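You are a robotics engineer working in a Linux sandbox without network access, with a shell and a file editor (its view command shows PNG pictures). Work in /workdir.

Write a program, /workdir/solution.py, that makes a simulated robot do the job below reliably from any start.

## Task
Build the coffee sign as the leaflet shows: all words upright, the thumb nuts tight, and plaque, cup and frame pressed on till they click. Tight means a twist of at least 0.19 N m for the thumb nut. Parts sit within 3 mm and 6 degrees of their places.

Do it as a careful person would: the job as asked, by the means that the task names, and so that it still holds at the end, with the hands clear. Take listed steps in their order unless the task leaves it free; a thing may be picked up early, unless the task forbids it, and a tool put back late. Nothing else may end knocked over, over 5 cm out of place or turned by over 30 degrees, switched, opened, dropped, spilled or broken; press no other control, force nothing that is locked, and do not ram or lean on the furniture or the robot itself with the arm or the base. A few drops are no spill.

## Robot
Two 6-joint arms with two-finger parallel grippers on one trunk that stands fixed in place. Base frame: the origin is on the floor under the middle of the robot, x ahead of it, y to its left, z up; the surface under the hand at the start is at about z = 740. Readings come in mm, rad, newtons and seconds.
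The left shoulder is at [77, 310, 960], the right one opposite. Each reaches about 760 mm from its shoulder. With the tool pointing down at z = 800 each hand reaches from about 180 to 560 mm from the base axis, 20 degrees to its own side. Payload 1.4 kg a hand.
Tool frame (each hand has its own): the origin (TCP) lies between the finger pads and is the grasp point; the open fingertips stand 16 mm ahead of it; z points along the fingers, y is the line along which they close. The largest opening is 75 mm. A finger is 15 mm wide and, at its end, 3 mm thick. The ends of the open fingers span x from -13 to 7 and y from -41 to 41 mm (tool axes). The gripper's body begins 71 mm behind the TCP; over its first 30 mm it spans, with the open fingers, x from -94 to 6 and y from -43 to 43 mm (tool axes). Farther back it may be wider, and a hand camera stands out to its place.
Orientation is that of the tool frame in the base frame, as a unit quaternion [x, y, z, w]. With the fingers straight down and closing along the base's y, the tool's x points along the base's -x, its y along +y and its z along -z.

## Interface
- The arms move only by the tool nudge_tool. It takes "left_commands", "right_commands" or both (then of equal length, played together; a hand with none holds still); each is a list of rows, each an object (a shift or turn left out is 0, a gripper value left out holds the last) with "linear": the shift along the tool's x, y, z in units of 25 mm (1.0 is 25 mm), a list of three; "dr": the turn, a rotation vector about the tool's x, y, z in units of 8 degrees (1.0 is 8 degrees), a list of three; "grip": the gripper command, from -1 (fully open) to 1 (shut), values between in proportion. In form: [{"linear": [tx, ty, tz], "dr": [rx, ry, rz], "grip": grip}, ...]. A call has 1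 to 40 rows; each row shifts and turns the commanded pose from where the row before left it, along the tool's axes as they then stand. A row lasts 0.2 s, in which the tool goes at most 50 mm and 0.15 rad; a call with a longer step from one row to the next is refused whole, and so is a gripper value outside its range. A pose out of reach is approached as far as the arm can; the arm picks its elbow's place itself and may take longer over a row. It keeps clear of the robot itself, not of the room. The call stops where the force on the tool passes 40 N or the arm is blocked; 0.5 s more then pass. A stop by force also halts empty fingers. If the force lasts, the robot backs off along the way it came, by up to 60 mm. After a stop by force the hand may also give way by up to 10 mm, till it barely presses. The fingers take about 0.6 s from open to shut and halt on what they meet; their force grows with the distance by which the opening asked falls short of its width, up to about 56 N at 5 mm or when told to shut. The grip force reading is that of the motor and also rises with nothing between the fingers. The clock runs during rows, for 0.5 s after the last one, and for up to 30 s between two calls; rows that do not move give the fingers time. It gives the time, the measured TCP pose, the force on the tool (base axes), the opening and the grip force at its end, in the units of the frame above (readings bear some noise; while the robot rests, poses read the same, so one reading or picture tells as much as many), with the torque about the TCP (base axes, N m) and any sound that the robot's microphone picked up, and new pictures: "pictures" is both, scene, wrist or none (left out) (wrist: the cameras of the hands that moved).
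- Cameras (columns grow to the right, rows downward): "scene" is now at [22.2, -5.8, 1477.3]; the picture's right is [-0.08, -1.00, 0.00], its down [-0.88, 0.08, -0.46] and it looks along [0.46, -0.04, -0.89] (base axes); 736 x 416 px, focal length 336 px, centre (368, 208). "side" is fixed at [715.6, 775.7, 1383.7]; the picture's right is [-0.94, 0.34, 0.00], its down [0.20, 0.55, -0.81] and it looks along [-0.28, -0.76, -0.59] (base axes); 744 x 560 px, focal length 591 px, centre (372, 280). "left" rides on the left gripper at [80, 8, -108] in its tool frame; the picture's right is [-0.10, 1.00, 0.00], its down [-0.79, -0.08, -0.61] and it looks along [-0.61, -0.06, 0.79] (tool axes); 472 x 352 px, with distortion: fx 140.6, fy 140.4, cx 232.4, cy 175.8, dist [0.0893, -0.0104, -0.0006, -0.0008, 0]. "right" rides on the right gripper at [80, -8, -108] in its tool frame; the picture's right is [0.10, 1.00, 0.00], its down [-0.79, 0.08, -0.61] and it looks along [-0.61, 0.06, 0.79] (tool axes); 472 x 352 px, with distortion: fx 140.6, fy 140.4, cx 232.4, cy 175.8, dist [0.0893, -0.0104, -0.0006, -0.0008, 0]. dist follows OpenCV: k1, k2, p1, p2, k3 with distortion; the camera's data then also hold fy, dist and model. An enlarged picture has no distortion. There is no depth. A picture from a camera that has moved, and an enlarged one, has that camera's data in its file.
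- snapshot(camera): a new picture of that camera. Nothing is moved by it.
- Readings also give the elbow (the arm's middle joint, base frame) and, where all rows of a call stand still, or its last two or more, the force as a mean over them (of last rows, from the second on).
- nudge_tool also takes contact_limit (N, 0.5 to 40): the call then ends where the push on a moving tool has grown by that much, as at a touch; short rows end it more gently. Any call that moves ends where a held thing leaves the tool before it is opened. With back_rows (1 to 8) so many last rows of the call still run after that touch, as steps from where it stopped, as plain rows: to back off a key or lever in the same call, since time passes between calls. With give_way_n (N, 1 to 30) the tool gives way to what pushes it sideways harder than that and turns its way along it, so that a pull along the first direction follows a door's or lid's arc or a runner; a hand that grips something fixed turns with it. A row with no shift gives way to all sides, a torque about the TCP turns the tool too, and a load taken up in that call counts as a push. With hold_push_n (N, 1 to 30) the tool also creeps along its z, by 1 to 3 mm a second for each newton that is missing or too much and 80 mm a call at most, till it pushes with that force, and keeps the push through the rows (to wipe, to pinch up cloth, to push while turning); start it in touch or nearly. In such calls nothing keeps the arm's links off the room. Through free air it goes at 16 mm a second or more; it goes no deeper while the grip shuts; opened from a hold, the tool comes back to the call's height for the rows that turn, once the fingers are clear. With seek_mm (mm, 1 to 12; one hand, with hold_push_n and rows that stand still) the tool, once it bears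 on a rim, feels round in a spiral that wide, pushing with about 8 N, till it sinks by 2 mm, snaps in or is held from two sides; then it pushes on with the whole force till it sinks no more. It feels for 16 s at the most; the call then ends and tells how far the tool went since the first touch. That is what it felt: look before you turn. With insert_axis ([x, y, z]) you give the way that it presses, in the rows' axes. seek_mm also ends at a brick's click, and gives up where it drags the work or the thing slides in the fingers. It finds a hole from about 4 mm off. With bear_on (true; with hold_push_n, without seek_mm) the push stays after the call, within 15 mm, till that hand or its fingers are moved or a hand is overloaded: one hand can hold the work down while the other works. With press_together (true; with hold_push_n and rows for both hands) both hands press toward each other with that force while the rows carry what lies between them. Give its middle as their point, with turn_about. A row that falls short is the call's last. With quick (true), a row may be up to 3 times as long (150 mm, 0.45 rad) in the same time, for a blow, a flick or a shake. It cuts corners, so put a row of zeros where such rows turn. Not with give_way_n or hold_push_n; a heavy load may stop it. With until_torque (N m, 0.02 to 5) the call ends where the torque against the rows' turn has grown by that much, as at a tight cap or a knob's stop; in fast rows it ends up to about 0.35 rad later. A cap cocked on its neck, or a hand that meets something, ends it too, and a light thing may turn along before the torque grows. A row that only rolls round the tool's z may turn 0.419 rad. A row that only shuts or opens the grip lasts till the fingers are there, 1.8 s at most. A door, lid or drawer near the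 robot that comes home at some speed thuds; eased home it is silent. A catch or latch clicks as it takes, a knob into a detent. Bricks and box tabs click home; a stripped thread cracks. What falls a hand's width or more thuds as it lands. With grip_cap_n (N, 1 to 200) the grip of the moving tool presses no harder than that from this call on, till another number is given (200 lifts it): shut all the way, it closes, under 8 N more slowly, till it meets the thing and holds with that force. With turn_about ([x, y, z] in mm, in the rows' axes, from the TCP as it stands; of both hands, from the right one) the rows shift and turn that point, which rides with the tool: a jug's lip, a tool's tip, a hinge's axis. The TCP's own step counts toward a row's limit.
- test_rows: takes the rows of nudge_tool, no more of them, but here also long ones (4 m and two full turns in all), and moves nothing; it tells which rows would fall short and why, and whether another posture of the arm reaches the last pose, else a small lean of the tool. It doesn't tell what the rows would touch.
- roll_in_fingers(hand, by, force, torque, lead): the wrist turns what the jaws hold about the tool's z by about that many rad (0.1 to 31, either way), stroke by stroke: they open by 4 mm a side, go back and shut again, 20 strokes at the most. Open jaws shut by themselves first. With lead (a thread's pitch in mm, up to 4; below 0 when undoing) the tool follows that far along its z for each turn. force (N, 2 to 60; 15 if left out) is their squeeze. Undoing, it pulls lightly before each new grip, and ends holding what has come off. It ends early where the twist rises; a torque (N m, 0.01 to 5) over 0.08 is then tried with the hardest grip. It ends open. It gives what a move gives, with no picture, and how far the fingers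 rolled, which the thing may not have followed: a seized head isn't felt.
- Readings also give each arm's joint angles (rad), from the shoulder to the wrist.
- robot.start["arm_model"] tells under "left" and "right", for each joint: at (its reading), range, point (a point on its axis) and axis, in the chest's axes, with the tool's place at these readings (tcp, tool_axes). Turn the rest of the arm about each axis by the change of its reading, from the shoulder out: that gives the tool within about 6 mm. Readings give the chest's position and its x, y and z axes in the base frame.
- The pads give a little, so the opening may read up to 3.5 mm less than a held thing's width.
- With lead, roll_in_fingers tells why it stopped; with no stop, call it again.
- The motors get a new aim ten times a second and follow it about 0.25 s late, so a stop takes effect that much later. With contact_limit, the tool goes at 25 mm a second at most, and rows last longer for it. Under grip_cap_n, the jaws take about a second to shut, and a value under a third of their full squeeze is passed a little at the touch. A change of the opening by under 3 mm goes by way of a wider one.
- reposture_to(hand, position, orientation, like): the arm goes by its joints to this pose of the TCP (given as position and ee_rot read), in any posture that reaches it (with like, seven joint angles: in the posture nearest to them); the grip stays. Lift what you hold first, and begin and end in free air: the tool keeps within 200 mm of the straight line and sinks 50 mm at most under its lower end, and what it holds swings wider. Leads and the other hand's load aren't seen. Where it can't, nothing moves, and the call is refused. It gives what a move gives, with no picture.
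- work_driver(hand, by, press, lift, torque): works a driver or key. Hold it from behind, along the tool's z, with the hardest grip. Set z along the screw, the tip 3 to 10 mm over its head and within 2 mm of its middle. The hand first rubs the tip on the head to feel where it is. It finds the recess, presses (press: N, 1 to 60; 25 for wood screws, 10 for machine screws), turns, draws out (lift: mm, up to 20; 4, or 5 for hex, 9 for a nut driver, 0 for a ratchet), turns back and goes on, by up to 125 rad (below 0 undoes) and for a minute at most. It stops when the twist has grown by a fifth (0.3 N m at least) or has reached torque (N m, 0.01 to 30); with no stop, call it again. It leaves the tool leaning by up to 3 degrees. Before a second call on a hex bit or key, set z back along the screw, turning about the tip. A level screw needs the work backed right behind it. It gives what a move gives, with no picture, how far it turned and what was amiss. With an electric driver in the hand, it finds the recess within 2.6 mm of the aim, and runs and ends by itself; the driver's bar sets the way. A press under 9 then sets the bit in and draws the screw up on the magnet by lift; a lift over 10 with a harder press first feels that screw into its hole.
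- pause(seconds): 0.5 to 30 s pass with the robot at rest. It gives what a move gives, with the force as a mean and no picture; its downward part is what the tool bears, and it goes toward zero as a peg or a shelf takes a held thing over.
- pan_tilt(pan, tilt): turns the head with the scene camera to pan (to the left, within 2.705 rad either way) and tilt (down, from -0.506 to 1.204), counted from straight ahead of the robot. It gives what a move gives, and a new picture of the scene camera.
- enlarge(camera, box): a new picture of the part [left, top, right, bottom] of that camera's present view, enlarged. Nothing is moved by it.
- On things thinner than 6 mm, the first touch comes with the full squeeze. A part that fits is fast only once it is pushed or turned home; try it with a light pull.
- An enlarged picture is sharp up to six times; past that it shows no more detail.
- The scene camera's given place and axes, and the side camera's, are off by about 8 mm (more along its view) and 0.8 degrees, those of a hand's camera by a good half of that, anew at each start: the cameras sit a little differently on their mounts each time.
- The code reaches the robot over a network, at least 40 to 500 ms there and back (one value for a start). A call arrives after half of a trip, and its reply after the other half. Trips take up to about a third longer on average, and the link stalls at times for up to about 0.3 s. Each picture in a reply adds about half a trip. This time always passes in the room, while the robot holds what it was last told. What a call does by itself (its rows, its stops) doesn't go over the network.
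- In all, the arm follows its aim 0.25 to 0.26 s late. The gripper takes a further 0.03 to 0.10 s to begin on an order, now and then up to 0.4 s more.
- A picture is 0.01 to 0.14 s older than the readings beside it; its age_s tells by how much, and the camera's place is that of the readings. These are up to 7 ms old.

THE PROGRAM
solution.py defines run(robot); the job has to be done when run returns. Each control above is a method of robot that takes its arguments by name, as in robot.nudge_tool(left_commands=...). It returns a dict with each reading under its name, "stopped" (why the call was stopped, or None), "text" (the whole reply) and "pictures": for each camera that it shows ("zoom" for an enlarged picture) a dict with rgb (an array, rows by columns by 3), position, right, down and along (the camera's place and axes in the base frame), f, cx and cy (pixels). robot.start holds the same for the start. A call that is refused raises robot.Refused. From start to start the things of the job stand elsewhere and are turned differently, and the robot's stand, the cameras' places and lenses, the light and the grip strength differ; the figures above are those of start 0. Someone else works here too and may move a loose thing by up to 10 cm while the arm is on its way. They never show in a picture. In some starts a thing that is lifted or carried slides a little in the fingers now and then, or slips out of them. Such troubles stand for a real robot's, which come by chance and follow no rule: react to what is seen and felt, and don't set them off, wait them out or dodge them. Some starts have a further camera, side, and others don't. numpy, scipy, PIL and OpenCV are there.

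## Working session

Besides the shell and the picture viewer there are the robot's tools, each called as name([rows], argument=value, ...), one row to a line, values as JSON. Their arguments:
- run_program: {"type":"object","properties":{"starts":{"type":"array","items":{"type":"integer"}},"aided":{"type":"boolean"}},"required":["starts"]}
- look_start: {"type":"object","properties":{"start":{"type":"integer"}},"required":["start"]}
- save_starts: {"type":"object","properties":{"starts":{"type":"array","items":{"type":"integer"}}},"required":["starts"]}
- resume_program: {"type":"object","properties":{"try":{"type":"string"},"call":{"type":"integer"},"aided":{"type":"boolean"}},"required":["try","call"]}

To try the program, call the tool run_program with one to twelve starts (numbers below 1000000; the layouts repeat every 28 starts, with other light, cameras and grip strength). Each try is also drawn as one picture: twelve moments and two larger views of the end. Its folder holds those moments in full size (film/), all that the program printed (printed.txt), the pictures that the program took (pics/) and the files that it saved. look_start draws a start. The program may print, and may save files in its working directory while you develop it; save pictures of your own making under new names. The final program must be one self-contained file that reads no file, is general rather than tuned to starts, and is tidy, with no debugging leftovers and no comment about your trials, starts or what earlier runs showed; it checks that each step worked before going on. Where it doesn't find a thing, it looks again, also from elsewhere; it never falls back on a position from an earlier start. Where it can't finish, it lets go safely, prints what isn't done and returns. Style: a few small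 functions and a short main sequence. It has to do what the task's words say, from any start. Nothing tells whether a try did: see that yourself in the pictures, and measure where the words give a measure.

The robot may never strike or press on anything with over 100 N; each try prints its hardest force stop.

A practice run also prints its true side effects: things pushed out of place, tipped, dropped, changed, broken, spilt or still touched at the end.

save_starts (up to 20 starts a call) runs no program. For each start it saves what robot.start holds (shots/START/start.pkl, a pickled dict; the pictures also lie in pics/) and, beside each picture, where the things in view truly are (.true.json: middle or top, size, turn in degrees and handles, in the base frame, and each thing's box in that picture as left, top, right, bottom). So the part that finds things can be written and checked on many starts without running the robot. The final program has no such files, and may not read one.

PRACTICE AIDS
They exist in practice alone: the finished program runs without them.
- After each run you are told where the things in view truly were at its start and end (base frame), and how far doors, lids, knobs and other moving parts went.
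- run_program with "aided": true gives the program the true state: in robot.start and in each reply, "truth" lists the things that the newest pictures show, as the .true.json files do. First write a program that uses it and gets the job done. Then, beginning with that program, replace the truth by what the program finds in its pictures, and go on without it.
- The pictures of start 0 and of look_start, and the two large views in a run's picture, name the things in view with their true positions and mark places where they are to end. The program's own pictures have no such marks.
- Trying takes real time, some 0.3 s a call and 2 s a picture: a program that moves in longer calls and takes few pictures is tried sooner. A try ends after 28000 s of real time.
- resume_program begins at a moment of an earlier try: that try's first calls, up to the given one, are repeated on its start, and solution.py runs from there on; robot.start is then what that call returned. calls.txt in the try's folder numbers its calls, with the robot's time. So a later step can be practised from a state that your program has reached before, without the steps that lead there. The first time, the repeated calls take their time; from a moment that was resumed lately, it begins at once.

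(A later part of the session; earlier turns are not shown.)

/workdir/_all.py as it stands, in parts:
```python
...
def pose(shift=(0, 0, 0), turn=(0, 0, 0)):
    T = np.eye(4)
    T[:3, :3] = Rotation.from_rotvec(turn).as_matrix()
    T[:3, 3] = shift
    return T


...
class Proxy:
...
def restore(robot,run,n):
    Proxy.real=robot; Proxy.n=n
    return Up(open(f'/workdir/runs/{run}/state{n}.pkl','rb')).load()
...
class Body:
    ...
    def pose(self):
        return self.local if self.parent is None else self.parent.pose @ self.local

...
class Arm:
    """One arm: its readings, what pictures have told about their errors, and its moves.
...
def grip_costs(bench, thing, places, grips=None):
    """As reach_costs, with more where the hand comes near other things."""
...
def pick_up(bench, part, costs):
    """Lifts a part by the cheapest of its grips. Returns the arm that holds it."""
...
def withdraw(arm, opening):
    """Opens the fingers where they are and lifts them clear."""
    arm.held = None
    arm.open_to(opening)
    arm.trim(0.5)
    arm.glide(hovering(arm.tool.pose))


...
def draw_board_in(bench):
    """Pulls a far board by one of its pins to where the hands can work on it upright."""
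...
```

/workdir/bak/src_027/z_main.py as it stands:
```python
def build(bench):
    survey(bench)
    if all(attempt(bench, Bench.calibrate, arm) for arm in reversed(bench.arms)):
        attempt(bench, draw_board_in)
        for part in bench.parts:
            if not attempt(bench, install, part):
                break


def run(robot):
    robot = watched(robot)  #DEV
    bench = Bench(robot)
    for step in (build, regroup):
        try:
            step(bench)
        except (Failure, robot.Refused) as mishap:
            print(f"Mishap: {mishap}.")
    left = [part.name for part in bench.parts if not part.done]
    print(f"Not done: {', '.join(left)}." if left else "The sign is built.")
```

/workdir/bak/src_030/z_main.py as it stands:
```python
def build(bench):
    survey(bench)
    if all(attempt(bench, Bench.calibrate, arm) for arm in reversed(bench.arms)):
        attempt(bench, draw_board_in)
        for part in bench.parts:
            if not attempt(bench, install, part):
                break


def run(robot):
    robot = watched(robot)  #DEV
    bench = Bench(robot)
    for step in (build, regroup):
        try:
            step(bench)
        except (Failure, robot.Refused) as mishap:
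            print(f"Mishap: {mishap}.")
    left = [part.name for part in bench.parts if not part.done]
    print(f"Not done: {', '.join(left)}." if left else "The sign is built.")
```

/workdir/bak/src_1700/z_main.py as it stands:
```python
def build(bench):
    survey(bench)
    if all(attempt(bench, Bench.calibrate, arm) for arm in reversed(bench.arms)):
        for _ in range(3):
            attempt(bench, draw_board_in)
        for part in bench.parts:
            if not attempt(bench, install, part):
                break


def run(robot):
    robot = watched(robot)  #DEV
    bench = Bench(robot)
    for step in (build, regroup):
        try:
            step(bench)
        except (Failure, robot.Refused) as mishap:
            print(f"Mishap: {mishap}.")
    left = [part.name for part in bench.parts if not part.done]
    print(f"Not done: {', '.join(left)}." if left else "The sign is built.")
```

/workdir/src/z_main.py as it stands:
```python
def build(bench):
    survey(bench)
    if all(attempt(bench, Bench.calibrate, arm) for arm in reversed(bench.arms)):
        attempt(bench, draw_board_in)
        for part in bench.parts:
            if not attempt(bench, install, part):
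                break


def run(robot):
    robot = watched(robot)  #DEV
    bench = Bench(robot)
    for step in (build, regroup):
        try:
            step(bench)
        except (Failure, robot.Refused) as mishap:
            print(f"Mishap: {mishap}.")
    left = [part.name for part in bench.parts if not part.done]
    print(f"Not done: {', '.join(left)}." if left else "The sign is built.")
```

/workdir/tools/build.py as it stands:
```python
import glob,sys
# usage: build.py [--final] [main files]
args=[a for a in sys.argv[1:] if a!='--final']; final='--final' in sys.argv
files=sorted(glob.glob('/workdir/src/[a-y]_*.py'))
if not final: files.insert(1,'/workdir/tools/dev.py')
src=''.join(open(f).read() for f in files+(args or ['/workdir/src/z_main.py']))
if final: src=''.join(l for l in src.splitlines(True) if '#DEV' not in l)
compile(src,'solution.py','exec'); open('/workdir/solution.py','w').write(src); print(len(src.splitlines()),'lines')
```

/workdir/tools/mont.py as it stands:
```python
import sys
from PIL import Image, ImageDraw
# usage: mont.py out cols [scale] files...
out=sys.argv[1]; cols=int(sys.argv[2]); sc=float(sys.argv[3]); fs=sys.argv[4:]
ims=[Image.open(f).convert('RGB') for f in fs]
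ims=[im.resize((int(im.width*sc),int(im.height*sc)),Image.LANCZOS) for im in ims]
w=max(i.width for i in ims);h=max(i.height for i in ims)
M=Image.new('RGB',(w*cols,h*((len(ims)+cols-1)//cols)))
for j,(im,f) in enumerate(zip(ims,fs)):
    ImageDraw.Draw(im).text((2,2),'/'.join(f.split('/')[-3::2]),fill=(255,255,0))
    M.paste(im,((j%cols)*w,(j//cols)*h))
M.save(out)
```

run_program(starts=[0,1,2,5,7,8,10,12], aided=true)

```text
start 0: the program ran to its end; ended at 1288 s after 633 calls; force stops 0; side effects: none; picture: runs/033_start0/film.png
truly, at the start (base frame, mm): sign board middle [504.0, -41.0, 758.0], turned -84.0 degrees; letter tag middle [472.0, 178.0, 745.0], turned 100.0 degrees; letter tag middle [477.0, 365.0, 745.0], turned -151.0 degrees; letter tag middle [508.0, 260.0, 745.0], turned -89.0 degrees; long frame rail middle [471.0, -235.0, 747.0], turned 2.0 degrees; short frame rail middle [437.0, -382.0, 747.0], turned -93.0 degrees; long frame rail middle [476.0, -451.0, 747.0], turned -177.0 degrees; short frame rail middle [589.0, -343.0, 747.0], turned -90.0 degrees; word plaque middle [314.0, 98.0, 747.0], turned 99.0 degrees; cup ornament middle [301.0, -159.0, 747.0], turned -76.0 degrees; thumb nut middle [373.0, 140.0, 747.0], turned -177.0 degrees; thumb nut middle [394.0, 359.0, 747.0], turned 174.0 degrees; thumb nut middle [714.0, 333.0, 747.0], turned -5.0 degrees
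truly, at the end (base frame, mm): sign board middle [431.0, -21.0, 758.0], turned -84.0 degrees; letter tag middle [443.0, 59.0, 759.0], turned -84.0 degrees; letter tag middle [450.0, -19.0, 762.0], turned 96.0 degrees; letter tag middle [508.0, 260.0, 745.0], turned -89.0 degrees; long frame rail middle [471.0, -235.0, 747.0], turned 2.0 degrees; short frame rail middle [437.0, -382.0, 747.0], turned -93.0 degrees; long frame rail middle [476.0, -451.0, 747.0], turned -177.0 degrees; short frame rail middle [589.0, -343.0, 747.0], turned -90.0 degrees; word plaque middle [281.0, 56.0, 747.0], turned 98.0 degrees; cup ornament middle [301.0, -159.0, 747.0], turned -76.0 degrees; thumb nut middle [373.0, 140.0, 747.0], turned -177.0 degrees; thumb nut middle [394.0, 359.0, 747.0], turned 174.0 degrees; thumb nut middle [714.0, 333.0, 747.0], turned -5.0 degrees; partition wall middle [381.0, -543.0, 783.0], turned -90.0 degrees; end wall middle [436.0, -543.0, 787.0], turned -90.0 degrees; porch railing middle [381.0, -657.0, 767.0], turned -90.0 degrees
Mishap: the fingers missed the plaque.
Mishap: test drop of CO tag.
Mishap: the CO tag does not go on its pins.
Mishap: test drop of FF tag.
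Mishap: the fingers missed the FF tag.
Mishap: the FF tag is not where it should be.
Mishap: the FF tag slipped out of the fingers.
Not done: FF tag, EE tag, CO nut, FF nut, EE nut, cup, plaque, upper rail, lower rail, left rail, right rail.

start 1: the program ran to its end; ended at 677 s after 298 calls; force stops 0; side effects: none; picture: runs/033_start1/film.png
truly, at the start (base frame, mm): sign board middle [479.0, -144.0, 758.0], turned 97.0 degrees; letter tag middle [371.0, 227.0, 745.0], turned 50.0 degrees; letter tag middle [660.0, 227.0, 745.0], turned 99.0 degrees; letter tag middle [497.0, 78.0, 745.0], turned -92.0 degrees; long frame rail middle [459.0, -329.0, 747.0], turned 4.0 degrees; short frame rail middle [477.0, -477.0, 747.0], turned -83.0 degrees; long frame rail middle [469.0, -388.0, 747.0], turned 0.0 degrees; short frame rail middle [393.0, -434.0, 747.0], turned 89.0 degrees; word plaque middle [321.0, -125.0, 747.0], turned -90.0 degrees; cup ornament middle [286.0, -382.0, 747.0], turned -94.0 degrees; thumb nut middle [604.0, 107.0, 747.0], turned 112.0 degrees; thumb nut middle [267.0, -70.0, 747.0], turned -60.0 degrees; thumb nut middle [367.0, 89.0, 747.0], turned -81.0 degrees; partition wall middle [381.0, -643.0, 783.0], turned -90.0 degrees
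truly, at the end (base frame, mm): sign board middle [479.0, -142.0, 758.0], turned 97.0 degrees; letter tag middle [470.0, -223.0, 759.0], turned 97.0 degrees; letter tag middle [425.0, -180.0, 766.0], turned 98.0 degrees; letter tag middle [497.0, 78.0, 745.0], turned -92.0 degrees; long frame rail middle [459.0, -329.0, 747.0], turned 4.0 degrees; short frame rail middle [477.0, -477.0, 747.0], turned -83.0 degrees; long frame rail middle [469.0, -388.0, 747.0], turned 0.0 degrees; short frame rail middle [393.0, -434.0, 747.0], turned 89.0 degrees; word plaque middle [321.0, -125.0, 747.0], turned -90.0 degrees; cup ornament middle [286.0, -382.0, 747.0], turned -94.0 degrees; thumb nut middle [604.0, 107.0, 747.0], turned 112.0 degrees; thumb nut middle [267.0, -70.0, 747.0], turned -60.0 degrees; thumb nut middle [367.0, 89.0, 747.0], turned -81.0 degrees; partition wall middle [381.0, -643.0, 783.0], turned -90.0 degrees
Mishap: test drop of CO tag.
Mishap: test drop of FF tag.
Mishap: no hand can get at the FF tag.
Mishap: the fingers missed the FF tag.
Mishap: no hand can get at the FF tag.
Not done: FF tag, EE tag, CO nut, FF nut, EE nut, cup, plaque, upper rail, lower rail, left rail, right rail.

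start 2: the program ran to its end; ended at 4212 s after 2433 calls; force stops 0; side effects: cs long0 on the floor; picture: runs/033_start2/film.png
truly, at the start (base frame, mm): sign board middle [534.0, -1.0, 758.0], turned -89.0 degrees; letter tag middle [535.0, 211.0, 745.0], turned -75.0 degrees; letter tag middle [657.0, 428.0, 745.0], turned -61.0 degrees; letter tag middle [576.0, 296.0, 745.0], turned -91.0 degrees; long frame rail middle [576.0, -185.0, 747.0], turned 3.0 degrees; short frame rail middle [607.0, -342.0, 747.0], turned 73.0 degrees; long frame rail middle [560.0, -262.0, 747.0], turned -5.0 degrees; short frame rail middle [422.0, -348.0, 747.0], turned -108.0 degrees; word plaque middle [355.0, 144.0, 747.0], turned -106.0 degrees; cup ornament middle [386.0, -166.0, 747.0], turned 136.0 degrees; thumb nut middle [369.0, 295.0, 747.0], turned 90.0 degrees; thumb nut middle [421.0, 229.0, 747.0], turned -23.0 degrees; thumb nut middle [346.0, 373.0, 747.0], turned 66.0 degrees; partition wall middle [431.0, -493.0, 783.0], turned -90.0 degrees; end wall middle [486.0, -493.0, 787.0], turned -90.0 degrees; porch railing middle [431.0, -607.0, 767.0], turned -90.0 degrees
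truly, at the end (base frame, mm): sign board middle [433.0, -1.0, 758.0], turned -89.0 degrees; letter tag middle [452.0, 77.0, 759.0], turned -89.0 degrees; letter tag middle [453.0, -1.0, 759.0], turned -89.0 degrees; letter tag middle [454.0, -80.0, 759.0], turned -89.0 degrees; long frame rail middle [260.0, 69.0, 7.0], turned 105.0 degrees; short frame rail middle [470.0, 261.0, 747.0], turned 137.0 degrees; long frame rail middle [341.0, -3.0, 761.0], turned 91.0 degrees; short frame rail middle [435.0, -134.0, 761.0], turned -89.0 degrees; word plaque middle [372.0, 83.0, 767.0], turned -77.0 degrees; cup ornament middle [433.0, -171.0, 747.0], turned -72.0 degrees; thumb nut middle [491.0, -79.0, 778.0], turned -115.0 degrees; thumb nut middle [490.0, -1.0, 778.0], turned 154.0 degrees; thumb nut middle [489.0, 77.0, 778.0], turned -167.0 degrees; partition wall middle [431.0, -493.0, 783.0], turned -90.0 degrees; porch railing middle [431.0, -607.0, 767.0], turned -90.0 degrees; model bed middle [381.0, -725.0, 758.0], turned -95.0 degrees
Mishap: test drop of CO tag.
Mishap: test drop of FF tag.
Mishap: test drop of CO nut.
Mishap: the FF nut slipped out of the fingers.
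Mishap: the FF nut slipped out of the fingers.
Mishap: test drop of EE nut.
Mishap: no hand can get at the EE nut.
Mishap: test drop of cup.
Mishap: the cup is not where it should be.
Mishap: the cup is not where it should be.
Mishap: the cup is not where it should be.
Mishap: test drop of plaque.
Mishap: no hand can get at the plaque.
Mishap: the fingers missed the plaque.
Mishap: no hand can get at the plaque.
Mishap: test drop of upper rail.
Mishap: the upper rail does not go on its pins.
Mishap: the upper rail does not go on its pins.
Mishap: the upper rail does not go on its pins.
Mishap: test drop of lower rail.
Mishap: test drop of left rail.
Mishap: the left rail does not go on its pins.
Mishap: no hand can get at the left rail.
Mishap: no hand can get at the left rail.
Mishap: test drop of right rail.
Not done: cup, plaque, upper rail, left rail.

start 5: the program ran to its end; ended at 4703 s after 2029 calls; force stops 0; side effects: none; picture: runs/033_start5/film.png
truly, at the start (base frame, mm): sign board middle [543.0, -41.0, 758.0], turned -87.0 degrees; letter tag middle [582.0, 160.0, 745.0], turned -102.0 degrees; letter tag middle [582.0, 366.0, 745.0], turned 20.0 degrees; letter tag middle [580.0, 260.0, 745.0], turned -87.0 degrees; long frame rail middle [489.0, -233.0, 747.0], turned 3.0 degrees; short frame rail middle [494.0, -318.0, 747.0], turned -81.0 degrees; long frame rail middle [525.0, -272.0, 747.0], turned 0.0 degrees; short frame rail middle [665.0, -394.0, 747.0], turned 52.0 degrees; word plaque middle [354.0, 84.0, 747.0], turned 45.0 degrees; cup ornament middle [446.0, -389.0, 747.0], turned -101.0 degrees; thumb nut middle [393.0, 215.0, 747.0], turned 43.0 degrees; thumb nut middle [464.0, 290.0, 747.0],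 turned 166.0 degrees; thumb nut middle [444.0, 227.0, 747.0], turned -140.0 degrees; partition wall middle [431.0, -543.0, 783.0], turned -90.0 degrees; end wall middle [486.0, -543.0, 787.0], turned -90.0 degrees
truly, at the end (base frame, mm): sign board middle [546.0, -41.0, 758.0], turned -88.0 degrees; letter tag middle [562.0, 38.0, 759.0], turned -87.0 degrees; letter tag middle [565.0, -41.0, 759.0], turned -88.0 degrees; letter tag middle [568.0, -119.0, 759.0], turned -88.0 degrees; long frame rail middle [439.0, -65.0, 759.0], turned 81.0 degrees; short frame rail middle [518.0, -344.0, 747.0], turned -90.0 degrees; long frame rail middle [525.0, -272.0, 747.0], turned 0.0 degrees; short frame rail middle [540.0, 91.0, 761.0], turned 92.0 degrees; word plaque middle [618.0, 8.0, 766.0], turned 8.0 degrees; cup ornament middle [487.0, -125.0, 761.0], turned -88.0 degrees; thumb nut middle [602.0, -39.0, 778.0], turned -28.0 degrees; thumb nut middle [617.0, -26.0, 772.0], turned -78.0 degrees; thumb nut middle [599.0, 39.0, 778.0], turned 136.0 degrees; partition wall middle [431.0, -543.0, 783.0], turned -90.0 degrees; porch railing middle [431.0, -657.0, 767.0], turned -90.0 degrees; end wall middle [486.0, -543.0, 787.0], turned -90.0 degrees
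Mishap: the fingers missed the plaque.
Mishap: the fingers missed the plaque.
Mishap: the fingers missed the plaque.
Mishap: the fingers missed the plaque.
Mishap: the fingers missed the plaque.
Mishap: test drop of CO tag.
Mishap: test drop of FF tag.
Mishap: test drop of CO nut.
Mishap: test drop of FF nut.
Mishap: the EE nut is not where it should be.
Mishap: the EE nut is not where it should be.
Mishap: the work has got out of the left hand's reach.
Mishap: the work has got out of the left hand's reach.
Mishap: the fingers missed the plaque.
Mishap: the plaque is not where it should be.
Mishap: no hand can get at the plaque.
Mishap: no hand can get at the plaque.
Mishap: no hand can get at the upper rail.
Mishap: no hand can get at the upper rail.
Mishap: no hand can get at the upper rail.
Mishap: no hand can get at the upper rail.
Mishap: test drop of lower rail.
Mishap: no hand can get at the lower rail.
Mishap: no hand can get at the lower rail.
Mishap: no hand can get at the lower rail.
Mishap: test drop of left rail.
Mishap: test drop of right rail.
Mishap: the right rail does not go on its pins.
Mishap: the right rail does not go on its pins.
Mishap: the right rail does not go on its pins.
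Not done: EE nut, plaque, upper rail, lower rail, right rail.

start 7: the program ran to its end; ended at 3701 s after 1952 calls; force stops 0; side effects: none; picture: runs/033_start7/film.png
truly, at the start (base frame, mm): sign board middle [500.0, -37.0, 758.0], turned -91.0 degrees; letter tag middle [556.0, 177.0, 745.0], turned -94.0 degrees; letter tag middle [556.0, 366.0, 745.0], turned -86.0 degrees; letter tag middle [552.0, 265.0, 745.0], turned -94.0 degrees; long frame rail middle [484.0, -231.0, 747.0], turned 4.0 degrees; short frame rail middle [294.0, -127.0, 747.0], turned -13.0 degrees; long frame rail middle [484.0, -330.0, 747.0], turned -21.0 degrees; short frame rail middle [556.0, -460.0, 747.0], turned 85.0 degrees; word plaque middle [336.0, 45.0, 747.0], turned 100.0 degrees; cup ornament middle [259.0, 41.0, 747.0], turned -178.0 degrees; thumb nut middle [418.0, 358.0, 747.0], turned 159.0 degrees; thumb nut middle [302.0, 225.0, 747.0], turned -23.0 degrees; thumb nut middle [421.0, 141.0, 747.0], turned -23.0 degrees; partition wall middle [381.0, -543.0, 783.0], turned -90.0 degrees; end wall middle [436.0, -543.0, 787.0], turned -90.0 degrees; leaflet middle [754.0, -34.0, 873.0], turned -91.0 degrees
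truly, at the end (base frame, mm): sign board middle [444.0, -35.0, 758.0], turned -88.0 degrees; letter tag middle [460.0, 43.0, 759.0], turned -88.0 degrees; letter tag middle [463.0, -35.0, 759.0], turned -88.0 degrees; letter tag middle [466.0, -112.0, 759.0], turned -88.0 degrees; long frame rail middle [537.0, -31.0, 761.0], turned 92.0 degrees; short frame rail middle [507.0, 277.0, 747.0], turned 135.0 degrees; long frame rail middle [352.0, -38.0, 761.0], turned 92.0 degrees; short frame rail middle [449.0, -167.0, 761.0], turned 92.0 degrees; word plaque middle [381.0, -5.0, 761.0], turned -88.0 degrees; cup ornament middle [330.0, -63.0, 747.0], turned -93.0 degrees; thumb nut middle [498.0, 45.0, 778.0], turned -104.0 degrees; thumb nut middle [501.0, -33.0, 778.0], turned -166.0 degrees; thumb nut middle [434.0, -125.0, 772.0], turned 22.0 degrees; partition wall middle [381.0, -543.0, 783.0], turned -90.0 degrees; end wall middle [436.0, -543.0, 787.0], turned -90.0 degrees; porch railing middle [381.0, -657.0, 767.0], turned -90.0 degrees
Mishap: test drop of CO tag.
Mishap: test drop of CO nut.
Mishap: the FF nut is not where it should be.
Mishap: the FF nut slipped out of the fingers.
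Mishap: test drop of EE nut.
Mishap: no hand can get at the EE nut.
Mishap: the EE nut slipped out of the fingers.
Mishap: no hand can get at the EE nut.
Mishap: test drop of cup.
Mishap: no hand can get at the cup.
Mishap: no hand can get at the cup.
Mishap: no hand can get at the cup.
Mishap: test drop of plaque.
Mishap: test drop of lower rail.
Mishap: the lower rail does not go on its pins.
Mishap: test drop of left rail.
Mishap: the left rail does not go on its pins.
Mishap: the left rail does not go on its pins.
Mishap: the left rail does not go on its pins.
Mishap: test drop of right rail.
Not done: EE nut, cup, left rail.

start 8: the program ran to its end; ended at 3671 s after 2000 calls; force stops 1, the hardest at 46 N; side effects: cs long0 is still touched; picture: runs/033_start8/film.png
truly, at the start (base frame, mm): sign board middle [444.0, 61.0, 758.0], turned -96.0 degrees; letter tag middle [540.0, 259.0, 745.0], turned -90.0 degrees; letter tag middle [320.0, 468.0, 745.0], turned -95.0 degrees; letter tag middle [596.0, 396.0, 745.0], turned -74.0 degrees; long frame rail middle [458.0, -124.0, 747.0], turned 175.0 degrees; short frame rail middle [480.0, -231.0, 747.0], turned -95.0 degrees; long frame rail middle [496.0, -186.0, 747.0], turned 3.0 degrees; short frame rail middle [550.0, -293.0, 747.0], turned 99.0 degrees; word plaque middle [274.0, 108.0, 747.0], turned -68.0 degrees; cup ornament middle [347.0, -326.0, 747.0], turned 63.0 degrees; thumb nut middle [296.0, 278.0, 747.0], turned 26.0 degrees; thumb nut middle [360.0, 340.0, 747.0], turned -103.0 degrees; thumb nut middle [506.0, 346.0, 747.0], turned 74.0 degrees; partition wall middle [331.0, -443.0, 783.0], turned -90.0 degrees; end wall middle [386.0, -443.0, 787.0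], turned -90.0 degrees; leaflet middle [727.0, 116.0, 873.0], turned -87.0 degrees
truly, at the end (base frame, mm): sign board middle [446.0, 59.0, 758.0], turned -96.0 degrees; letter tag middle [472.0, 135.0, 759.0], turned -96.0 degrees; letter tag middle [464.0, 57.0, 759.0], turned -97.0 degrees; letter tag middle [456.0, -21.0, 759.0], turned -96.0 degrees; long frame rail middle [165.0, 356.0, 863.0], turned -51.0 degrees; short frame rail middle [480.0, -231.0, 747.0], turned -95.0 degrees; long frame rail middle [359.0, 74.0, 768.0], turned 82.0 degrees; short frame rail middle [454.0, 139.0, 772.0], turned -132.0 degrees; word plaque middle [387.0, 98.0, 761.0], turned -97.0 degrees; cup ornament middle [371.0, -14.0, 765.0], turned -99.0 degrees; thumb nut middle [306.0, 158.0, 747.0], turned 49.0 degrees; thumb nut middle [511.0, 131.0, 778.0], turned 156.0 degrees; thumb nut middle [502.0, 53.0, 778.0], turned -139.0 degrees; partition wall middle [331.0, -443.0, 783.0], turned -90.0 degrees; porch railing middle [331.0, -557.0, 767.0], turned -90.0 degrees; model bed middle [281.0, -675.0, 758.0], turned -95.0 degrees
Mishap: test drop of CO tag.
Mishap: test drop of FF tag.
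Mishap: test drop of EE tag.
Mishap: no hand can get at the EE tag.
Mishap: test drop of CO nut.
Mishap: test drop of FF nut.
Mishap: the EE nut is not where it should be.
Mishap: the work has got out of the left hand's reach.
Mishap: the work has got out of the left hand's reach.
Mishap: the work has got out of the left hand's reach.
Mishap: the work has got out of the left hand's reach.
Mishap: test drop of cup.
Mishap: the work has got out of the left hand's reach.
Mishap: the work has got out of the left hand's reach.
Mishap: the work has got out of the left hand's reach.
Mishap: the work has got out of the left hand's reach.
Mishap: the fingers missed the plaque.
Mishap: test drop of plaque.
Mishap: test drop of upper rail.
Mishap: the upper rail did not stay on its seat.
Mishap: the upper rail does not go on its pins.
Mishap: the upper rail does not go on its pins.
Mishap: test drop of lower rail.
Mishap: the lower rail is not where it should be.
Mishap: test drop of left rail.
Mishap: the left rail is not where it should be.
Mishap: the left rail is not where it should be.
Mishap: the left rail is not where it should be.
Mishap: the left arm was stopped on its way.
Mishap: the right rail is not where it should be.
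Mishap: no hand can get at the right rail.
Mishap: no hand can get at the right rail.
Mishap: no hand can get at the right rail.
Not done: EE nut, cup, upper rail, left rail, right rail.

start 10: the program ran to its end; ended at 5167 s after 2320 calls; force stops 13, the hardest at 42 N; side effects: none; picture: runs/033_start10/film.png
truly, at the start (base frame, mm): sign board middle [557.0, 72.0, 758.0], turned -93.0 degrees; letter tag middle [554.0, 267.0, 745.0], turned -95.0 degrees; letter tag middle [704.0, 435.0, 745.0], turned 156.0 degrees; letter tag middle [550.0, 357.0, 745.0], turned -106.0 degrees; long frame rail middle [535.0, -114.0, 747.0], turned 8.0 degrees; short frame rail middle [334.0, -52.0, 747.0], turned -17.0 degrees; long frame rail middle [503.0, -189.0, 747.0], turned 5.0 degrees; short frame rail middle [535.0, -340.0, 747.0], turned 99.0 degrees; word plaque middle [410.0, 264.0, 747.0], turned 178.0 degrees; cup ornament middle [470.0, -243.0, 747.0], turned -179.0 degrees; thumb nut middle [341.0, 488.0, 747.0], turned -24.0 degrees; thumb nut middle [366.0, 94.0, 747.0], turned -68.0 degrees; thumb nut middle [417.0, 335.0, 747.0], turned 23.0 degrees; partition wall middle [431.0, -443.0, 783.0], turned -90.0 degrees; end wall middle [486.0, -443.0, 787.0], turned -90.0 degrees; porch railing middle [431.0, -557.0, 767.0], turned -90.0 degrees
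truly, at the end (base frame, mm): sign board middle [418.0, 18.0, 758.0], turned -116.0 degrees; letter tag middle [469.0, 80.0, 759.0], turned -116.0 degrees; letter tag middle [435.0, 11.0, 759.0], turned -116.0 degrees; letter tag middle [401.0, -60.0, 759.0], turned -117.0 degrees; long frame rail middle [550.0, -47.0, 747.0], turned 67.0 degrees; short frame rail middle [434.0, 280.0, 769.0], turned 173.0 degrees; long frame rail middle [533.0, -181.0, 747.0], turned 67.0 degrees; short frame rail middle [350.0, -123.0, 747.0], turned 63.0 degrees; word plaque middle [359.0, 280.0, 752.0], turned 173.0 degrees; cup ornament middle [331.0, -45.0, 767.0], turned -124.0 degrees; thumb nut middle [502.0, 62.0, 779.0], turned -76.0 degrees; thumb nut middle [469.0, -7.0, 778.0], turned -40.0 degrees; thumb nut middle [435.0, -77.0, 778.0], turned 83.0 degrees; partition wall middle [431.0, -443.0, 783.0], turned -90.0 degrees; porch railing middle [431.0, -557.0, 767.0], turned -90.0 degrees; model bed middle [381.0, -675.0, 758.0], turned -95.0 degrees
Mishap: the EE nut slipped out of the fingers.
Mishap: test drop of CO tag.
Mishap: the CO tag slipped out of the fingers.
Mishap: test drop of FF tag.
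Mishap: test drop of EE tag.
Mishap: no hand can get at the EE tag.
Mishap: test drop of FF nut.
Mishap: the FF nut slipped out of the fingers.
Mishap: test drop of cup.
Mishap: no hand can get at the cup.
Mishap: the cup was not found.
Mishap: no hand can get at the cup.
Mishap: test drop of plaque.
Mishap: no hand can get at the lower rail.
Mishap: no hand can get at the lower rail.
Mishap: the plaque is not where it should be.
Mishap: test drop of upper rail.
Mishap: the upper rail is not where it should be.
Mishap: the board is not where it should be.
Mishap: the board is not where it should be.
Mishap: test drop of lower rail.
Mishap: the board is not where it should be.
Mishap: the work has got out of the right hand's reach.
Mishap: the lower rail is not where it should be.
Mishap: test drop of left rail.
Mishap: the left rail does not go on its pins.
Mishap: the left rail does not go on its pins.
Mishap: no hand can get at the left rail.
Mishap: no hand can get at the right rail.
Mishap: the board is not where it should be.
Mishap: the board is not where it should be.
Mishap: the board is not where it should be.
Not done: cup, plaque, upper rail, lower rail, left rail, right rail.

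start 12: the program ran to its end; ended at 5617 s after 3493 calls; force stops 0; side effects: none; picture: runs/033_start12/film.png
truly, at the start (base frame, mm): sign board middle [528.0, -33.0, 758.0], turned -78.0 degrees; letter tag middle [558.0, 188.0, 745.0], turned -68.0 degrees; letter tag middle [601.0, 348.0, 745.0], turned -179.0 degrees; letter tag middle [417.0, 323.0, 745.0], turned 19.0 degrees; long frame rail middle [588.0, -403.0, 747.0], turned -177.0 degrees; short frame rail middle [419.0, -295.0, 747.0], turned -83.0 degrees; long frame rail middle [479.0, -245.0, 747.0], turned 0.0 degrees; short frame rail middle [623.0, -325.0, 747.0], turned -104.0 degrees; word plaque middle [349.0, 74.0, 747.0], turned 107.0 degrees; cup ornament middle [323.0, 174.0, 747.0], turned 167.0 degrees; thumb nut middle [407.0, 233.0, 747.0], turned 177.0 degrees; thumb nut middle [478.0, 442.0, 747.0], turned 43.0 degrees; thumb nut middle [416.0, 178.0, 747.0], turned 18.0 degrees
truly, at the end (base frame, mm): sign board middle [438.0, -38.0, 758.0], turned -82.0 degrees; letter tag middle [446.0, 42.0, 759.0], turned -82.0 degrees; letter tag middle [457.0, -36.0, 759.0], turned -82.0 degrees; letter tag middle [467.0, -114.0, 759.0], turned -82.0 degrees; long frame rail middle [384.0, 234.0, 747.0], turned 68.0 degrees; short frame rail middle [457.0, -170.0, 761.0], turned -82.0 degrees; long frame rail middle [494.0, -240.0, 747.0], turned 1.0 degrees; short frame rail middle [522.0, 281.0, 747.0], turned -45.0 degrees; word plaque middle [372.0, -15.0, 761.0], turned -82.0 degrees; cup ornament middle [388.0, -127.0, 762.0], turned -82.0 degrees; thumb nut middle [495.0, -31.0, 778.0], turned 160.0 degrees; thumb nut middle [506.0, -108.0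, 778.0], turned -95.0 degrees; thumb nut middle [484.0, 47.0, 778.0], turned 54.0 degrees; partition wall middle [431.0, -493.0, 783.0], turned -90.0 degrees; porch railing middle [431.0, -607.0, 767.0], turned -90.0 degrees; end wall middle [486.0, -493.0, 787.0], turned -90.0 degrees
Mishap: test drop of CO tag.
Mishap: test drop of FF tag.
Mishap: test drop of EE tag.
Mishap: no hand can get at the EE tag.
Mishap: test drop of EE nut.
Mishap: test drop of upper rail.
Mishap: the upper rail does not go on its pins.
Mishap: the upper rail does not go on its pins.
Mishap: the upper rail does not go on its pins.
Mishap: test drop of lower rail.
Mishap: the lower rail does not go on its pins.
Mishap: the lower rail does not go on its pins.
Mishap: the lower rail does not go on its pins.
Mishap: test drop of left rail.
Mishap: the left rail does not go on its pins.
Mishap: the left rail does not go on its pins.
Mishap: the left rail does not go on its pins.
Mishap: test drop of right rail.
Not done: upper rail, lower rail, left rail.
```

```bash
cd /workdir; grep -v "mount\|ink\|tags\|head\|find [23]\|BOARD\|CUP" runs/033_start5/log.txt | sed -n 1,60p | grep -v "perched NUT\|perched SH" | cut -c1-170; grep -h DROPPED runs/033_*/log.txt | sed -e 's/\.0//g; s/DROPPED //' | tr -d "[](),'" | cut -c1-100
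```

```text
  find 1 [('PLAQUE', 0.91, 357.0, 94.0, 45.0)]
 look right #5 [-4.74  5.6   0.69  1.58 -1.17  0.1 ] 
 look right #6 [-3.    0.01 -0.01 -0.88  0.08  0.22] 
 look right #7 [-0.48  2.05 -1.37 -0.53 -0.21 -0.14] 
== checkpoint 21  94 s
 look left #11 [-1.05  9.81  1.63 -1.63 -1.48 -2.52] lower rail:0.56
 look left #12 [-1.93  1.83 -0.26  0.88 -0.53  0.08] 
 look left #13 [-1.09 -1.25 -0.59  0.27 -0.04  0.1 ] 
== checkpoint 34  121 s
reach plaque left [356.04  92.66  45.23] [1. 0.] 0.0
 look left #14 [-0.82  0.23  0.35  0.22  0.07 -0.07] plaque:0.96
 gripped 0.0 [0.7 0.5 0.8]
MISHAP the fingers missed the plaque
== checkpoint 43  139 s
  perched TAG 0.37 True [539.55 135.86 747.79 -11.74 -16.1  -86.27]
  perched TAG 0.27 True [485.29  88.89 761.13   6.27   1.72 -85.55]
  perched TAG 0.27 True [ 456.93 -179.85  753.22   15.14    0.07    3.15]
  perched TAG 0.12 True [554.73  76.75 757.05  -0.76   3.48 -24.28]
  perched TAG 0.34 True [ 477.38 -205.03  740.52   -0.93   -5.17  -85.92]
  perched TAG 0.26 True [ 498.8  -202.02  746.93    7.6     9.29  -87.  ]
  perched LONG_RAIL 0.54 True [ 476.1  -212.87  739.97  -14.35   -1.15    3.29]
  perched LONG_RAIL 0.52 True [ 501.8  -211.32  740.05  -13.89   -0.12    3.07]
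  perched LONG_RAIL 0.35 True [441.03 -58.87 750.26 -21.36 -24.05  91.66]
  perched LONG_RAIL 0.26 True [557.92 427.54 750.21   0.42   6.02  86.17]
  perched LONG_RAIL 0.39 True [438.5  -25.   751.04 -21.37 -24.04  91.61]
  perched LONG_RAIL 0.2 True [433.43 103.51 753.41 -29.33 -10.28  15.53]
  perched PLAQUE 0.5 True [ 521.17 -181.66  748.8    32.09    1.13    2.89]
  perched PLAQUE 0.49 True [ 501.49 -182.5   749.2    32.36   -0.26    3.58]
  perched PLAQUE 0.38 False [ 583.8  -220.84  754.4    -6.41    0.42    3.18]
  perched PLAQUE 0.48 True [ 555.4  -179.49  749.29   32.38   -0.51    3.81]
  perched PLAQUE 0.3 True [ 597.61 -219.74  754.31   -5.18    0.84    3.16]
  perched PLAQUE 0.31 False [ 470.49 -264.74  754.38   -6.33    0.07    0.24]
  find 1 []
  perched PLAQUE 0.54 True [ 520.74 -181.29  749.79   35.23    1.21    3.01]
  perched PLAQUE 0.27 True [ 605.91 -218.49  753.95   -2.96   -0.83    2.75]
  perched PLAQUE 0.31 True [ 463.21 -267.42  753.92    2.35   -0.56    8.77]
  perched PLAQUE 0.45 True [ 470.55 -183.89  749.76   35.72   -3.34    5.83]
  perched PLAQUE 0.37 True [ 604.59 -177.66  749.91   28.22    0.7     4.2 ]
  perched PLAQUE 0.32 True [ 620.13 -176.47  749.92   28.38    0.34    4.49]
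  find 1 []
  perched PLAQUE 0.36 True [ 521.78 -180.64  750.17   22.9     2.15    2.58]
  perched PLAQUE 0.44 True [ 498.13 -182.88  749.63   20.88   -1.48    3.88]
  perched PLAQUE 0.34 True [ 556.8  -179.03  749.92   22.26   -0.61    3.52]
  perched PLAQUE 0.31 True [ 594.29 -217.92  754.08    2.34   -0.79    2.86]
  perched PLAQUE 0.4 False [ 473.52 -262.79  754.09    0.69   -0.95    1.  ]
  perched PLAQUE 0.23 True [ 603.56 -219.07  754.19   -2.84   -1.7     3.23]
  find 1 []
 look left #18 [-0.13  0.54 -0.91  0.18 -0.04  0.11] 
CO tag TAG array447. 149. 740. 0 truth 440 154 753 8
FF tag TAG array477.  19. 768. 22 truth 472 22 773 22
CO tag TAG array 455. -227.  771. 15 truth 465 -222 775 15
FF tag None truth 428 -184 767 12
CO tag TAG array556. 243. 740. 0 truth 542 252 745 0
FF tag TAG array449.  47. 769. 14 truth 435 56 772 13
EE tag None truth 486 85 770 0
FF nut NUT array 550. -284.  740. 0 truth 532 -277 747 0
cup None truth 347 -22 767 90
plaque None truth 398 168 766 90
upper rail LONG_RAIL array579. -46. 740. 0 truth 557 -9 747 0
lower rail LONG_RAIL array412. -61. 764. 1 truth 417 -19 772 0
left rail SHORT_RAIL array454. 179. 742. 5 truth 450 210 785 0
CO tag TAG array481.  75. 761. 6 truth 481 83 765 6
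FF tag TAG array459. -20. 773. 13 truth 459 -10 778 15
EE tag None truth 521 22 764 20
EE nut NUT array553.  -8. 740. 0 truth 550 2 747 0
upper rail LONG_RAIL array574. -35. 740. 0 truth 572 -27 747 90
lower rail LONG_RAIL array481. 262. 740. 0 truth 476 280 747 90
left rail SHORT_RAIL array 417. -310.  740. 0 truth 419 -295 747 0
right rail SHORT_RAIL array534. 270. 740. 0 truth 522 281 747 90
CO tag TAG array481. 129. 760. 11 truth 474 120 765 11
FF tag TAG array474.  39. 761. 13 truth 467 30 766 14
CO nut NUT array356. 382. 740. 0 truth 346 373 747 0
EE nut None truth 528 55 761 0
cup CUP array 430. -156.  740. 0 truth 420 -162 754 145
plaque None truth 382 80 769 16
upper rail LONG_RAIL array593. -55. 740. 0 truth 578 -57 747 90
lower rail None truth 260 69 7 180
left rail SHORT_RAIL array 420. -332.  740. 0 truth 422 -348 747 0
right rail SHORT_RAIL array 799. -109.  740. 0 truth 470 261 747 0
CO tag TAG array578. 169. 740. 0 truth 579 160 745 0
FF tag TAG array547. -25. 765. 13 truth 546 -34 771 12
CO nut NUT array442. 234. 740. 0 truth 444 227 747 0
FF nut NUT array391. 220. 740. 0 truth 605 -26 778 145
lower rail LONG_RAIL array 515. -265.  740. 0 truth 525 -272 747 0
left rail SHORT_RAIL array495. 131. 740. 0 truth 495 124 747 0
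right rail SHORT_RAIL array 507. -200.  740. 0 truth 519 -207 747 90
CO tag TAG array498. 104. 756. 31 truth 500 116 759 31
CO nut NUT_UPSIDE_DOWN array465. 133. 740. 0 truth 467 142 747 180
EE nut None truth 440 -102 772 0
cup CUP array337. -70. 740. 0 truth 334 -62 754 47
plaque PLAQUE array302.  58. 740. 0 truth 301 68 747 0
lower rail LONG_RAIL array288. -75. 740. 0 truth 284 -58 759 11
left rail SHORT_RAIL array431. 121. 740. 0 truth 428 133 747 90
right rail SHORT_RAIL array514. 272. 740. 0 truth 507 277 747 90
CO tag TAG array491. 174. 758. 9 truth 483 170 764 9
FF tag TAG array480. 180. 763. 8 truth 471 178 769 8
EE tag None truth 475 27 770 22
CO nut NUT array369. 346. 740. 0 truth 360 340 747 0
FF nut NUT array510.  85. 764. 1 truth 502 79 772 0
cup None truth 369 -14 765 22
plaque PLAQUE array280.  38. 740. 0 truth 272 24 747 0
upper rail LONG_RAIL array540.  64. 754. 5 truth 526 60 761 90
lower rail LONG_RAIL array 520. -193.  740. 0 truth 496 -186 747 0
left rail SHORT_RAIL array 496. -251.  740. 0 truth 480 -231 747 0
```

```bash
cd /workdir && grep -v "mount\|ink\|tags\|head\|BOARD\|CUP\|perched\|RAIL\|NUT" runs/033_start5/log.txt | sed -n 14,50p | cut -c1-170; python3 tools/mont.py /tmp/m.jpg 2 0.5 runs/033_start5/dbg/015[abcd].jpg
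```

```text
MISHAP the fingers missed the plaque
== checkpoint 43  139 s
  find 3 [('TAG', 0.94, 584.0, 171.0, -102.0), ('TAG', 0.91, 580.0, 271.0, -87.0), ('TAG', 0.8, 582.0, 377.0, 20.0)]
  find 1 []
  find 1 []
  find 1 []
 look left #18 [-0.13  0.54 -0.91  0.18 -0.04  0.11] 
  find 1 [('PLAQUE', 0.8, 375.0, 65.0, 35.0), ('PLAQUE', 0.53, 580.0, 225.0, 173.0)]
reach plaque left [ 375.07   65.01 -144.78] [-1.  0.] 0.0
  poor [0.49, 0.33, 0.39]
 look left #19 [-0.38  0.04 -0.25 -0.    0.13 -0.09] plaque:0.56
 gripped 13.1 [ 0.5 -0.1  0. ]
MISHAP the fingers missed the plaque
== checkpoint 81  289 s
  find 3 [('TAG', 0.95, 583.0, 171.0, -102.0), ('TAG', 0.89, 579.0, 271.0, -87.0), ('TAG', 0.78, 580.0, 377.0, 20.0)]
  find 1 []
  find 1 []
  find 1 []
 look left #23 [ 0.6   0.47 -0.13  0.17 -0.01  0.11] right rail:0.59
  find 1 [('PLAQUE', 0.81, 378.0, 61.0, -146.0)]
reach plaque left [ 377.54   60.58 -146.09] [-1.  0.] 0.0
  poor [0.51, 0.47, 0.44]
 look left #24 [ 1.48  0.26 -0.17 -0.07  0.17  0.02] plaque:0.56
 gripped 13.0 [ 0.2 -0.3  2. ]
MISHAP the fingers missed the plaque
== checkpoint 119  427 s
  find 3 [('TAG', 0.96, 582.0, 171.0, -102.0), ('TAG', 0.89, 579.0, 270.0, -87.0), ('TAG', 0.82, 581.0, 377.0, 20.0)]
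  find 1 []
  find 1 []
  find 1 []
 look left #28 [ 0.37  0.81 -0.3   0.13 -0.01  0.04] right rail:0.58
  find 1 [('PLAQUE', 0.83, 379.0, 57.0, -147.0)]
reach plaque left [ 378.9    57.03 -147.22] [-1.  0.] 0.0
  poor [0.53, 0.33, 0.48]
 look left #29 [ 1.27  0.35 -0.07 -0.05  0.08  0.05] plaque:0.57
 gripped 13.1 [ 3.  -1.5  2. ]
MISHAP the fingers missed the plaque
```

View /tmp/m.jpg

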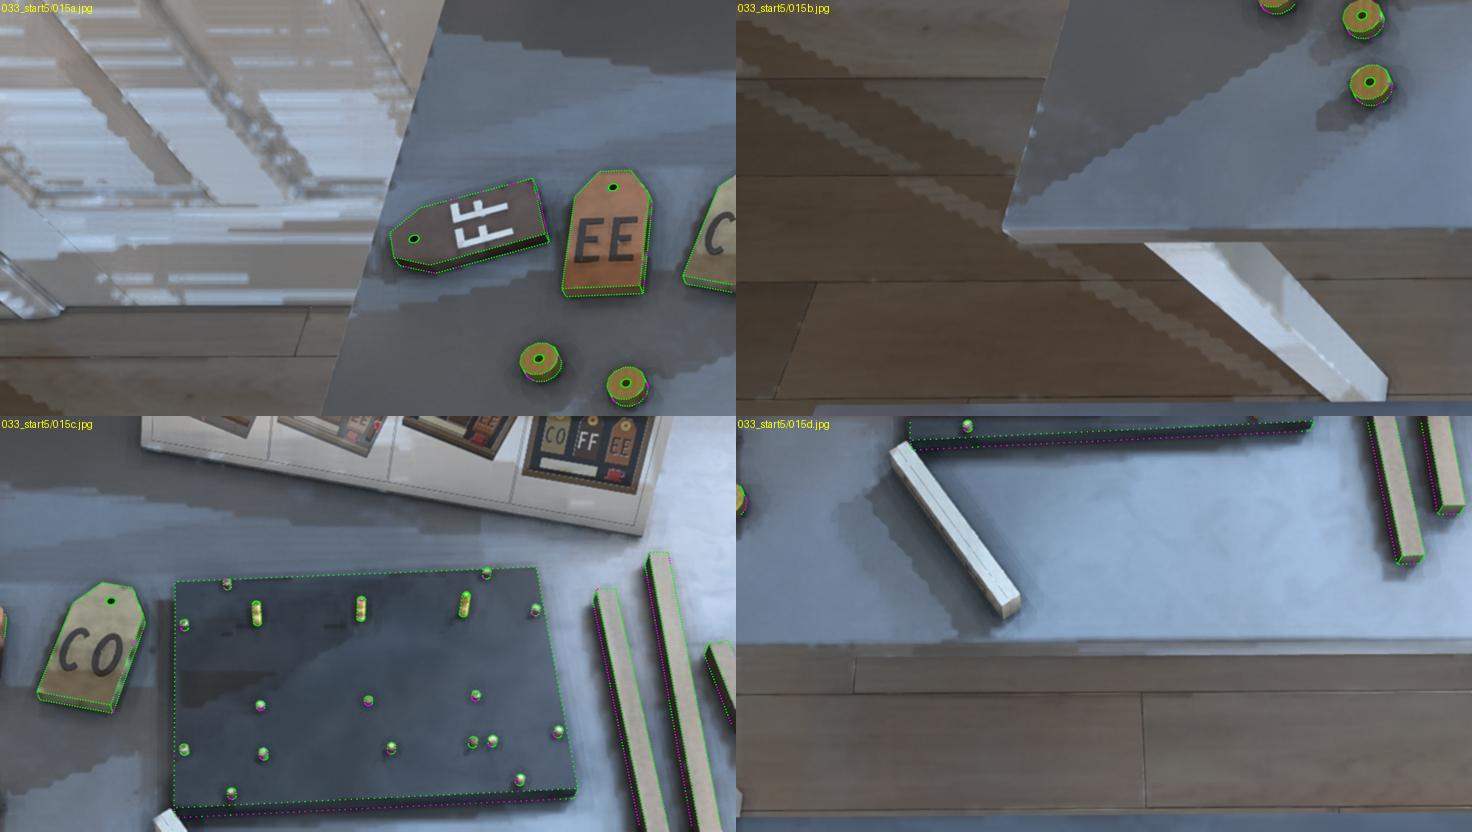

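```bash
cd /workdir && sed -n 33,47p runs/033_start5/calls.txt | cut -c1-110; cat > exp/m17.py <<'E'
def run(robot):
    bench=restore(robot,'033_start5',34); _send=Arm.send
    def send(arm,rows,**o):
        for k in range(0,len(rows),40 if len(rows)>15 else 3):
            r=_send(arm,rows[k:k+(40 if len(rows)>15 else 3)],**o)
            T=Proxy.real.snapshot(camera='left').get('truth',[]); T=T['things'] if isinstance(T,dict) else T
            print(len(rows),arm.tool.pose[:3,3].round(),[(t['centre'],t['yaw'],t.get('tilt',0)) for t in T if 'plaque' in t['name']])
        return r
    Arm.send=send
    try: draw_board_in(bench) if 0 else pick_up(bench,bench.parts[7],grip_costs(bench,bench.parts[7],bench.parts[7].pose))
    except Failure as e: print(e); withdraw(bench.arms[0],9)
E
python3 tools/build.py exp/m17.py
```

```text
33 91.3 s nudge_tool
34 91.7 s enlarge
35 96.6 s nudge_tool
36 97.9 s nudge_tool
37 98.2 s enlarge
38 101.6 s nudge_tool
39 104.7 s nudge_tool
40 107.7 s nudge_tool
41 110.8 s nudge_tool
42 112.9 s nudge_tool
43 114.1 s nudge_tool
44 115.4 s nudge_tool
45 117.5 s nudge_tool
46 122.5 s nudge_tool
47 123.9 s pan_tilt
1662 lines
```

resume_program(try="033_start5", call=34, aided=true)

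```text
start 5: the program ran to its end; ended at 159 s after 69 calls; force stops 0; side effects: none; picture: runs/034_start5/film.png
truly, at the start (base frame, mm): sign board middle [543.0, -41.0, 758.0], turned -87.0 degrees; letter tag middle [582.0, 160.0, 745.0], turned -102.0 degrees; letter tag middle [582.0, 366.0, 745.0], turned 20.0 degrees; letter tag middle [580.0, 260.0, 745.0], turned -87.0 degrees; long frame rail middle [489.0, -233.0, 747.0], turned 3.0 degrees; short frame rail middle [494.0, -318.0, 747.0], turned -81.0 degrees; long frame rail middle [525.0, -272.0, 747.0], turned 0.0 degrees; short frame rail middle [665.0, -394.0, 747.0], turned 52.0 degrees; word plaque middle [354.0, 84.0, 747.0], turned 45.0 degrees; cup ornament middle [446.0, -389.0, 747.0], turned -101.0 degrees; thumb nut middle [393.0, 215.0, 747.0], turned 43.0 degrees; thumb nut middle [464.0, 290.0, 747.0], turned 166.0 degrees; thumb nut middle [444.0, 227.0, 747.0], turned -140.0 degrees; partition wall middle [431.0, -543.0, 783.0], turned -90.0 degrees; end wall middle [486.0, -543.0, 787.0], turned -90.0 degrees
truly, at the end (base frame, mm): sign board middle [543.0, -41.0, 758.0], turned -87.0 degrees; letter tag middle [582.0, 160.0, 745.0], turned -102.0 degrees; letter tag middle [582.0, 366.0, 745.0], turned 20.0 degrees; letter tag middle [580.0, 260.0, 745.0], turned -87.0 degrees; long frame rail middle [489.0, -233.0, 747.0], turned 3.0 degrees; short frame rail middle [494.0, -318.0, 747.0], turned -81.0 degrees; long frame rail middle [525.0, -272.0, 747.0], turned 0.0 degrees; short frame rail middle [665.0, -394.0, 747.0], turned 52.0 degrees; word plaque middle [364.0, 68.0, 752.0], turned 41.0 degrees; cup ornament middle [446.0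, -389.0, 747.0], turned -101.0 degrees; thumb nut middle [393.0, 215.0, 747.0], turned 43.0 degrees; thumb nut middle [464.0, 290.0, 747.0], turned 166.0 degrees; thumb nut middle [444.0, 227.0, 747.0], turned -140.0 degrees; partition wall middle [431.0, -543.0, 783.0], turned -90.0 degrees; porch railing middle [431.0, -657.0, 767.0], turned -90.0 degrees; end wall middle [486.0, -543.0, 787.0], turned -90.0 degrees
9 [379. 203. 843.] [([354.0, 84.0, 747.0], 45.0, 0)]
9 [367. 135. 827.] [([354.0, 84.0, 747.0], 45.0, 0)]
9 [357.  92. 810.] [([354.0, 84.0, 747.0], 45.0, 0)]
1 [358.  92. 810.] [([354.0, 84.0, 747.0], 45.0, 0)]
11 [361.  95. 782.] [([372.0, 60.0, 747.0], 45.0, 0)]
11 [358.  92. 782.] [([372.0, 60.0, 747.0], 45.0, 0)]
11 [359.  93. 779.] [([372.0, 60.0, 747.0], 45.0, 0)]
11 [359.  92. 776.] [([372.0, 60.0, 747.0], 45.0, 0)]
11 [360.  98. 779.] [([372.0, 60.0, 747.0], 45.0, 0)]
11 [357.  94. 780.] [([372.0, 60.0, 747.0], 45.0, 0)]
11 [358.  94. 777.] [([372.0, 60.0, 747.0], 45.0, 0)]
11 [358.  95. 774.] [([372.0, 60.0, 747.0], 45.0, 0)]
11 [359.  98. 780.] [([372.0, 60.0, 747.0], 45.0, 0)]
11 [357.  93. 782.] [([372.0, 60.0, 747.0], 45.0, 0)]
11 [355.  92. 778.] [([372.0, 60.0, 747.0], 45.0, 0)]
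11 [356.  92. 775.] [([372.0, 60.0, 747.0], 45.0, 0)]
11 [361.  96. 782.] [([372.0, 60.0, 747.0], 45.0, 0)]
11 [356.  94. 781.] [([372.0, 60.0, 747.0], 45.0, 0)]
11 [357.  94. 779.] [([372.0, 60.0, 747.0], 45.0, 0)]
11 [358.  94. 776.] [([372.0, 60.0, 747.0], 45.0, 0)]
11 [360.  97. 781.] [([372.0, 60.0, 747.0], 45.0, 0)]
11 [356.  94. 781.] [([372.0, 60.0, 747.0], 45.0, 0)]
11 [357.  94. 778.] [([372.0, 60.0, 747.0], 45.0, 0)]
11 [356.  94. 775.] [([372.0, 60.0, 747.0], 45.0, 0)]
11 [360.  97. 782.] [([372.0, 60.0, 747.0], 45.0, 0)]
11 [358.  93. 782.] [([372.0, 60.0, 747.0], 45.0, 0)]
11 [357.  93. 779.] [([372.0, 60.0, 747.0], 45.0, 0)]
11 [356.  93. 775.] [([372.0, 60.0, 747.0], 45.0, 0)]
6 [357.  93. 769.] [([372.0, 60.0, 747.0], 45.0, 0)]
6 [356.  93. 767.] [([372.0, 60.0, 747.0], 45.0, 0)]
1 [356.  93. 759.] [([360.0, 72.0, 752.0], 44.0, 90)]
the fingers missed the plaque
1 [356.  93. 758.] [([364.0, 68.0, 752.0], 41.0, 90)]
6 [356.  92. 781.] [([364.0, 68.0, 752.0], 41.0, 90)]
6 [356.  92. 806.] [([364.0, 68.0, 752.0], 41.0, 90)]
```

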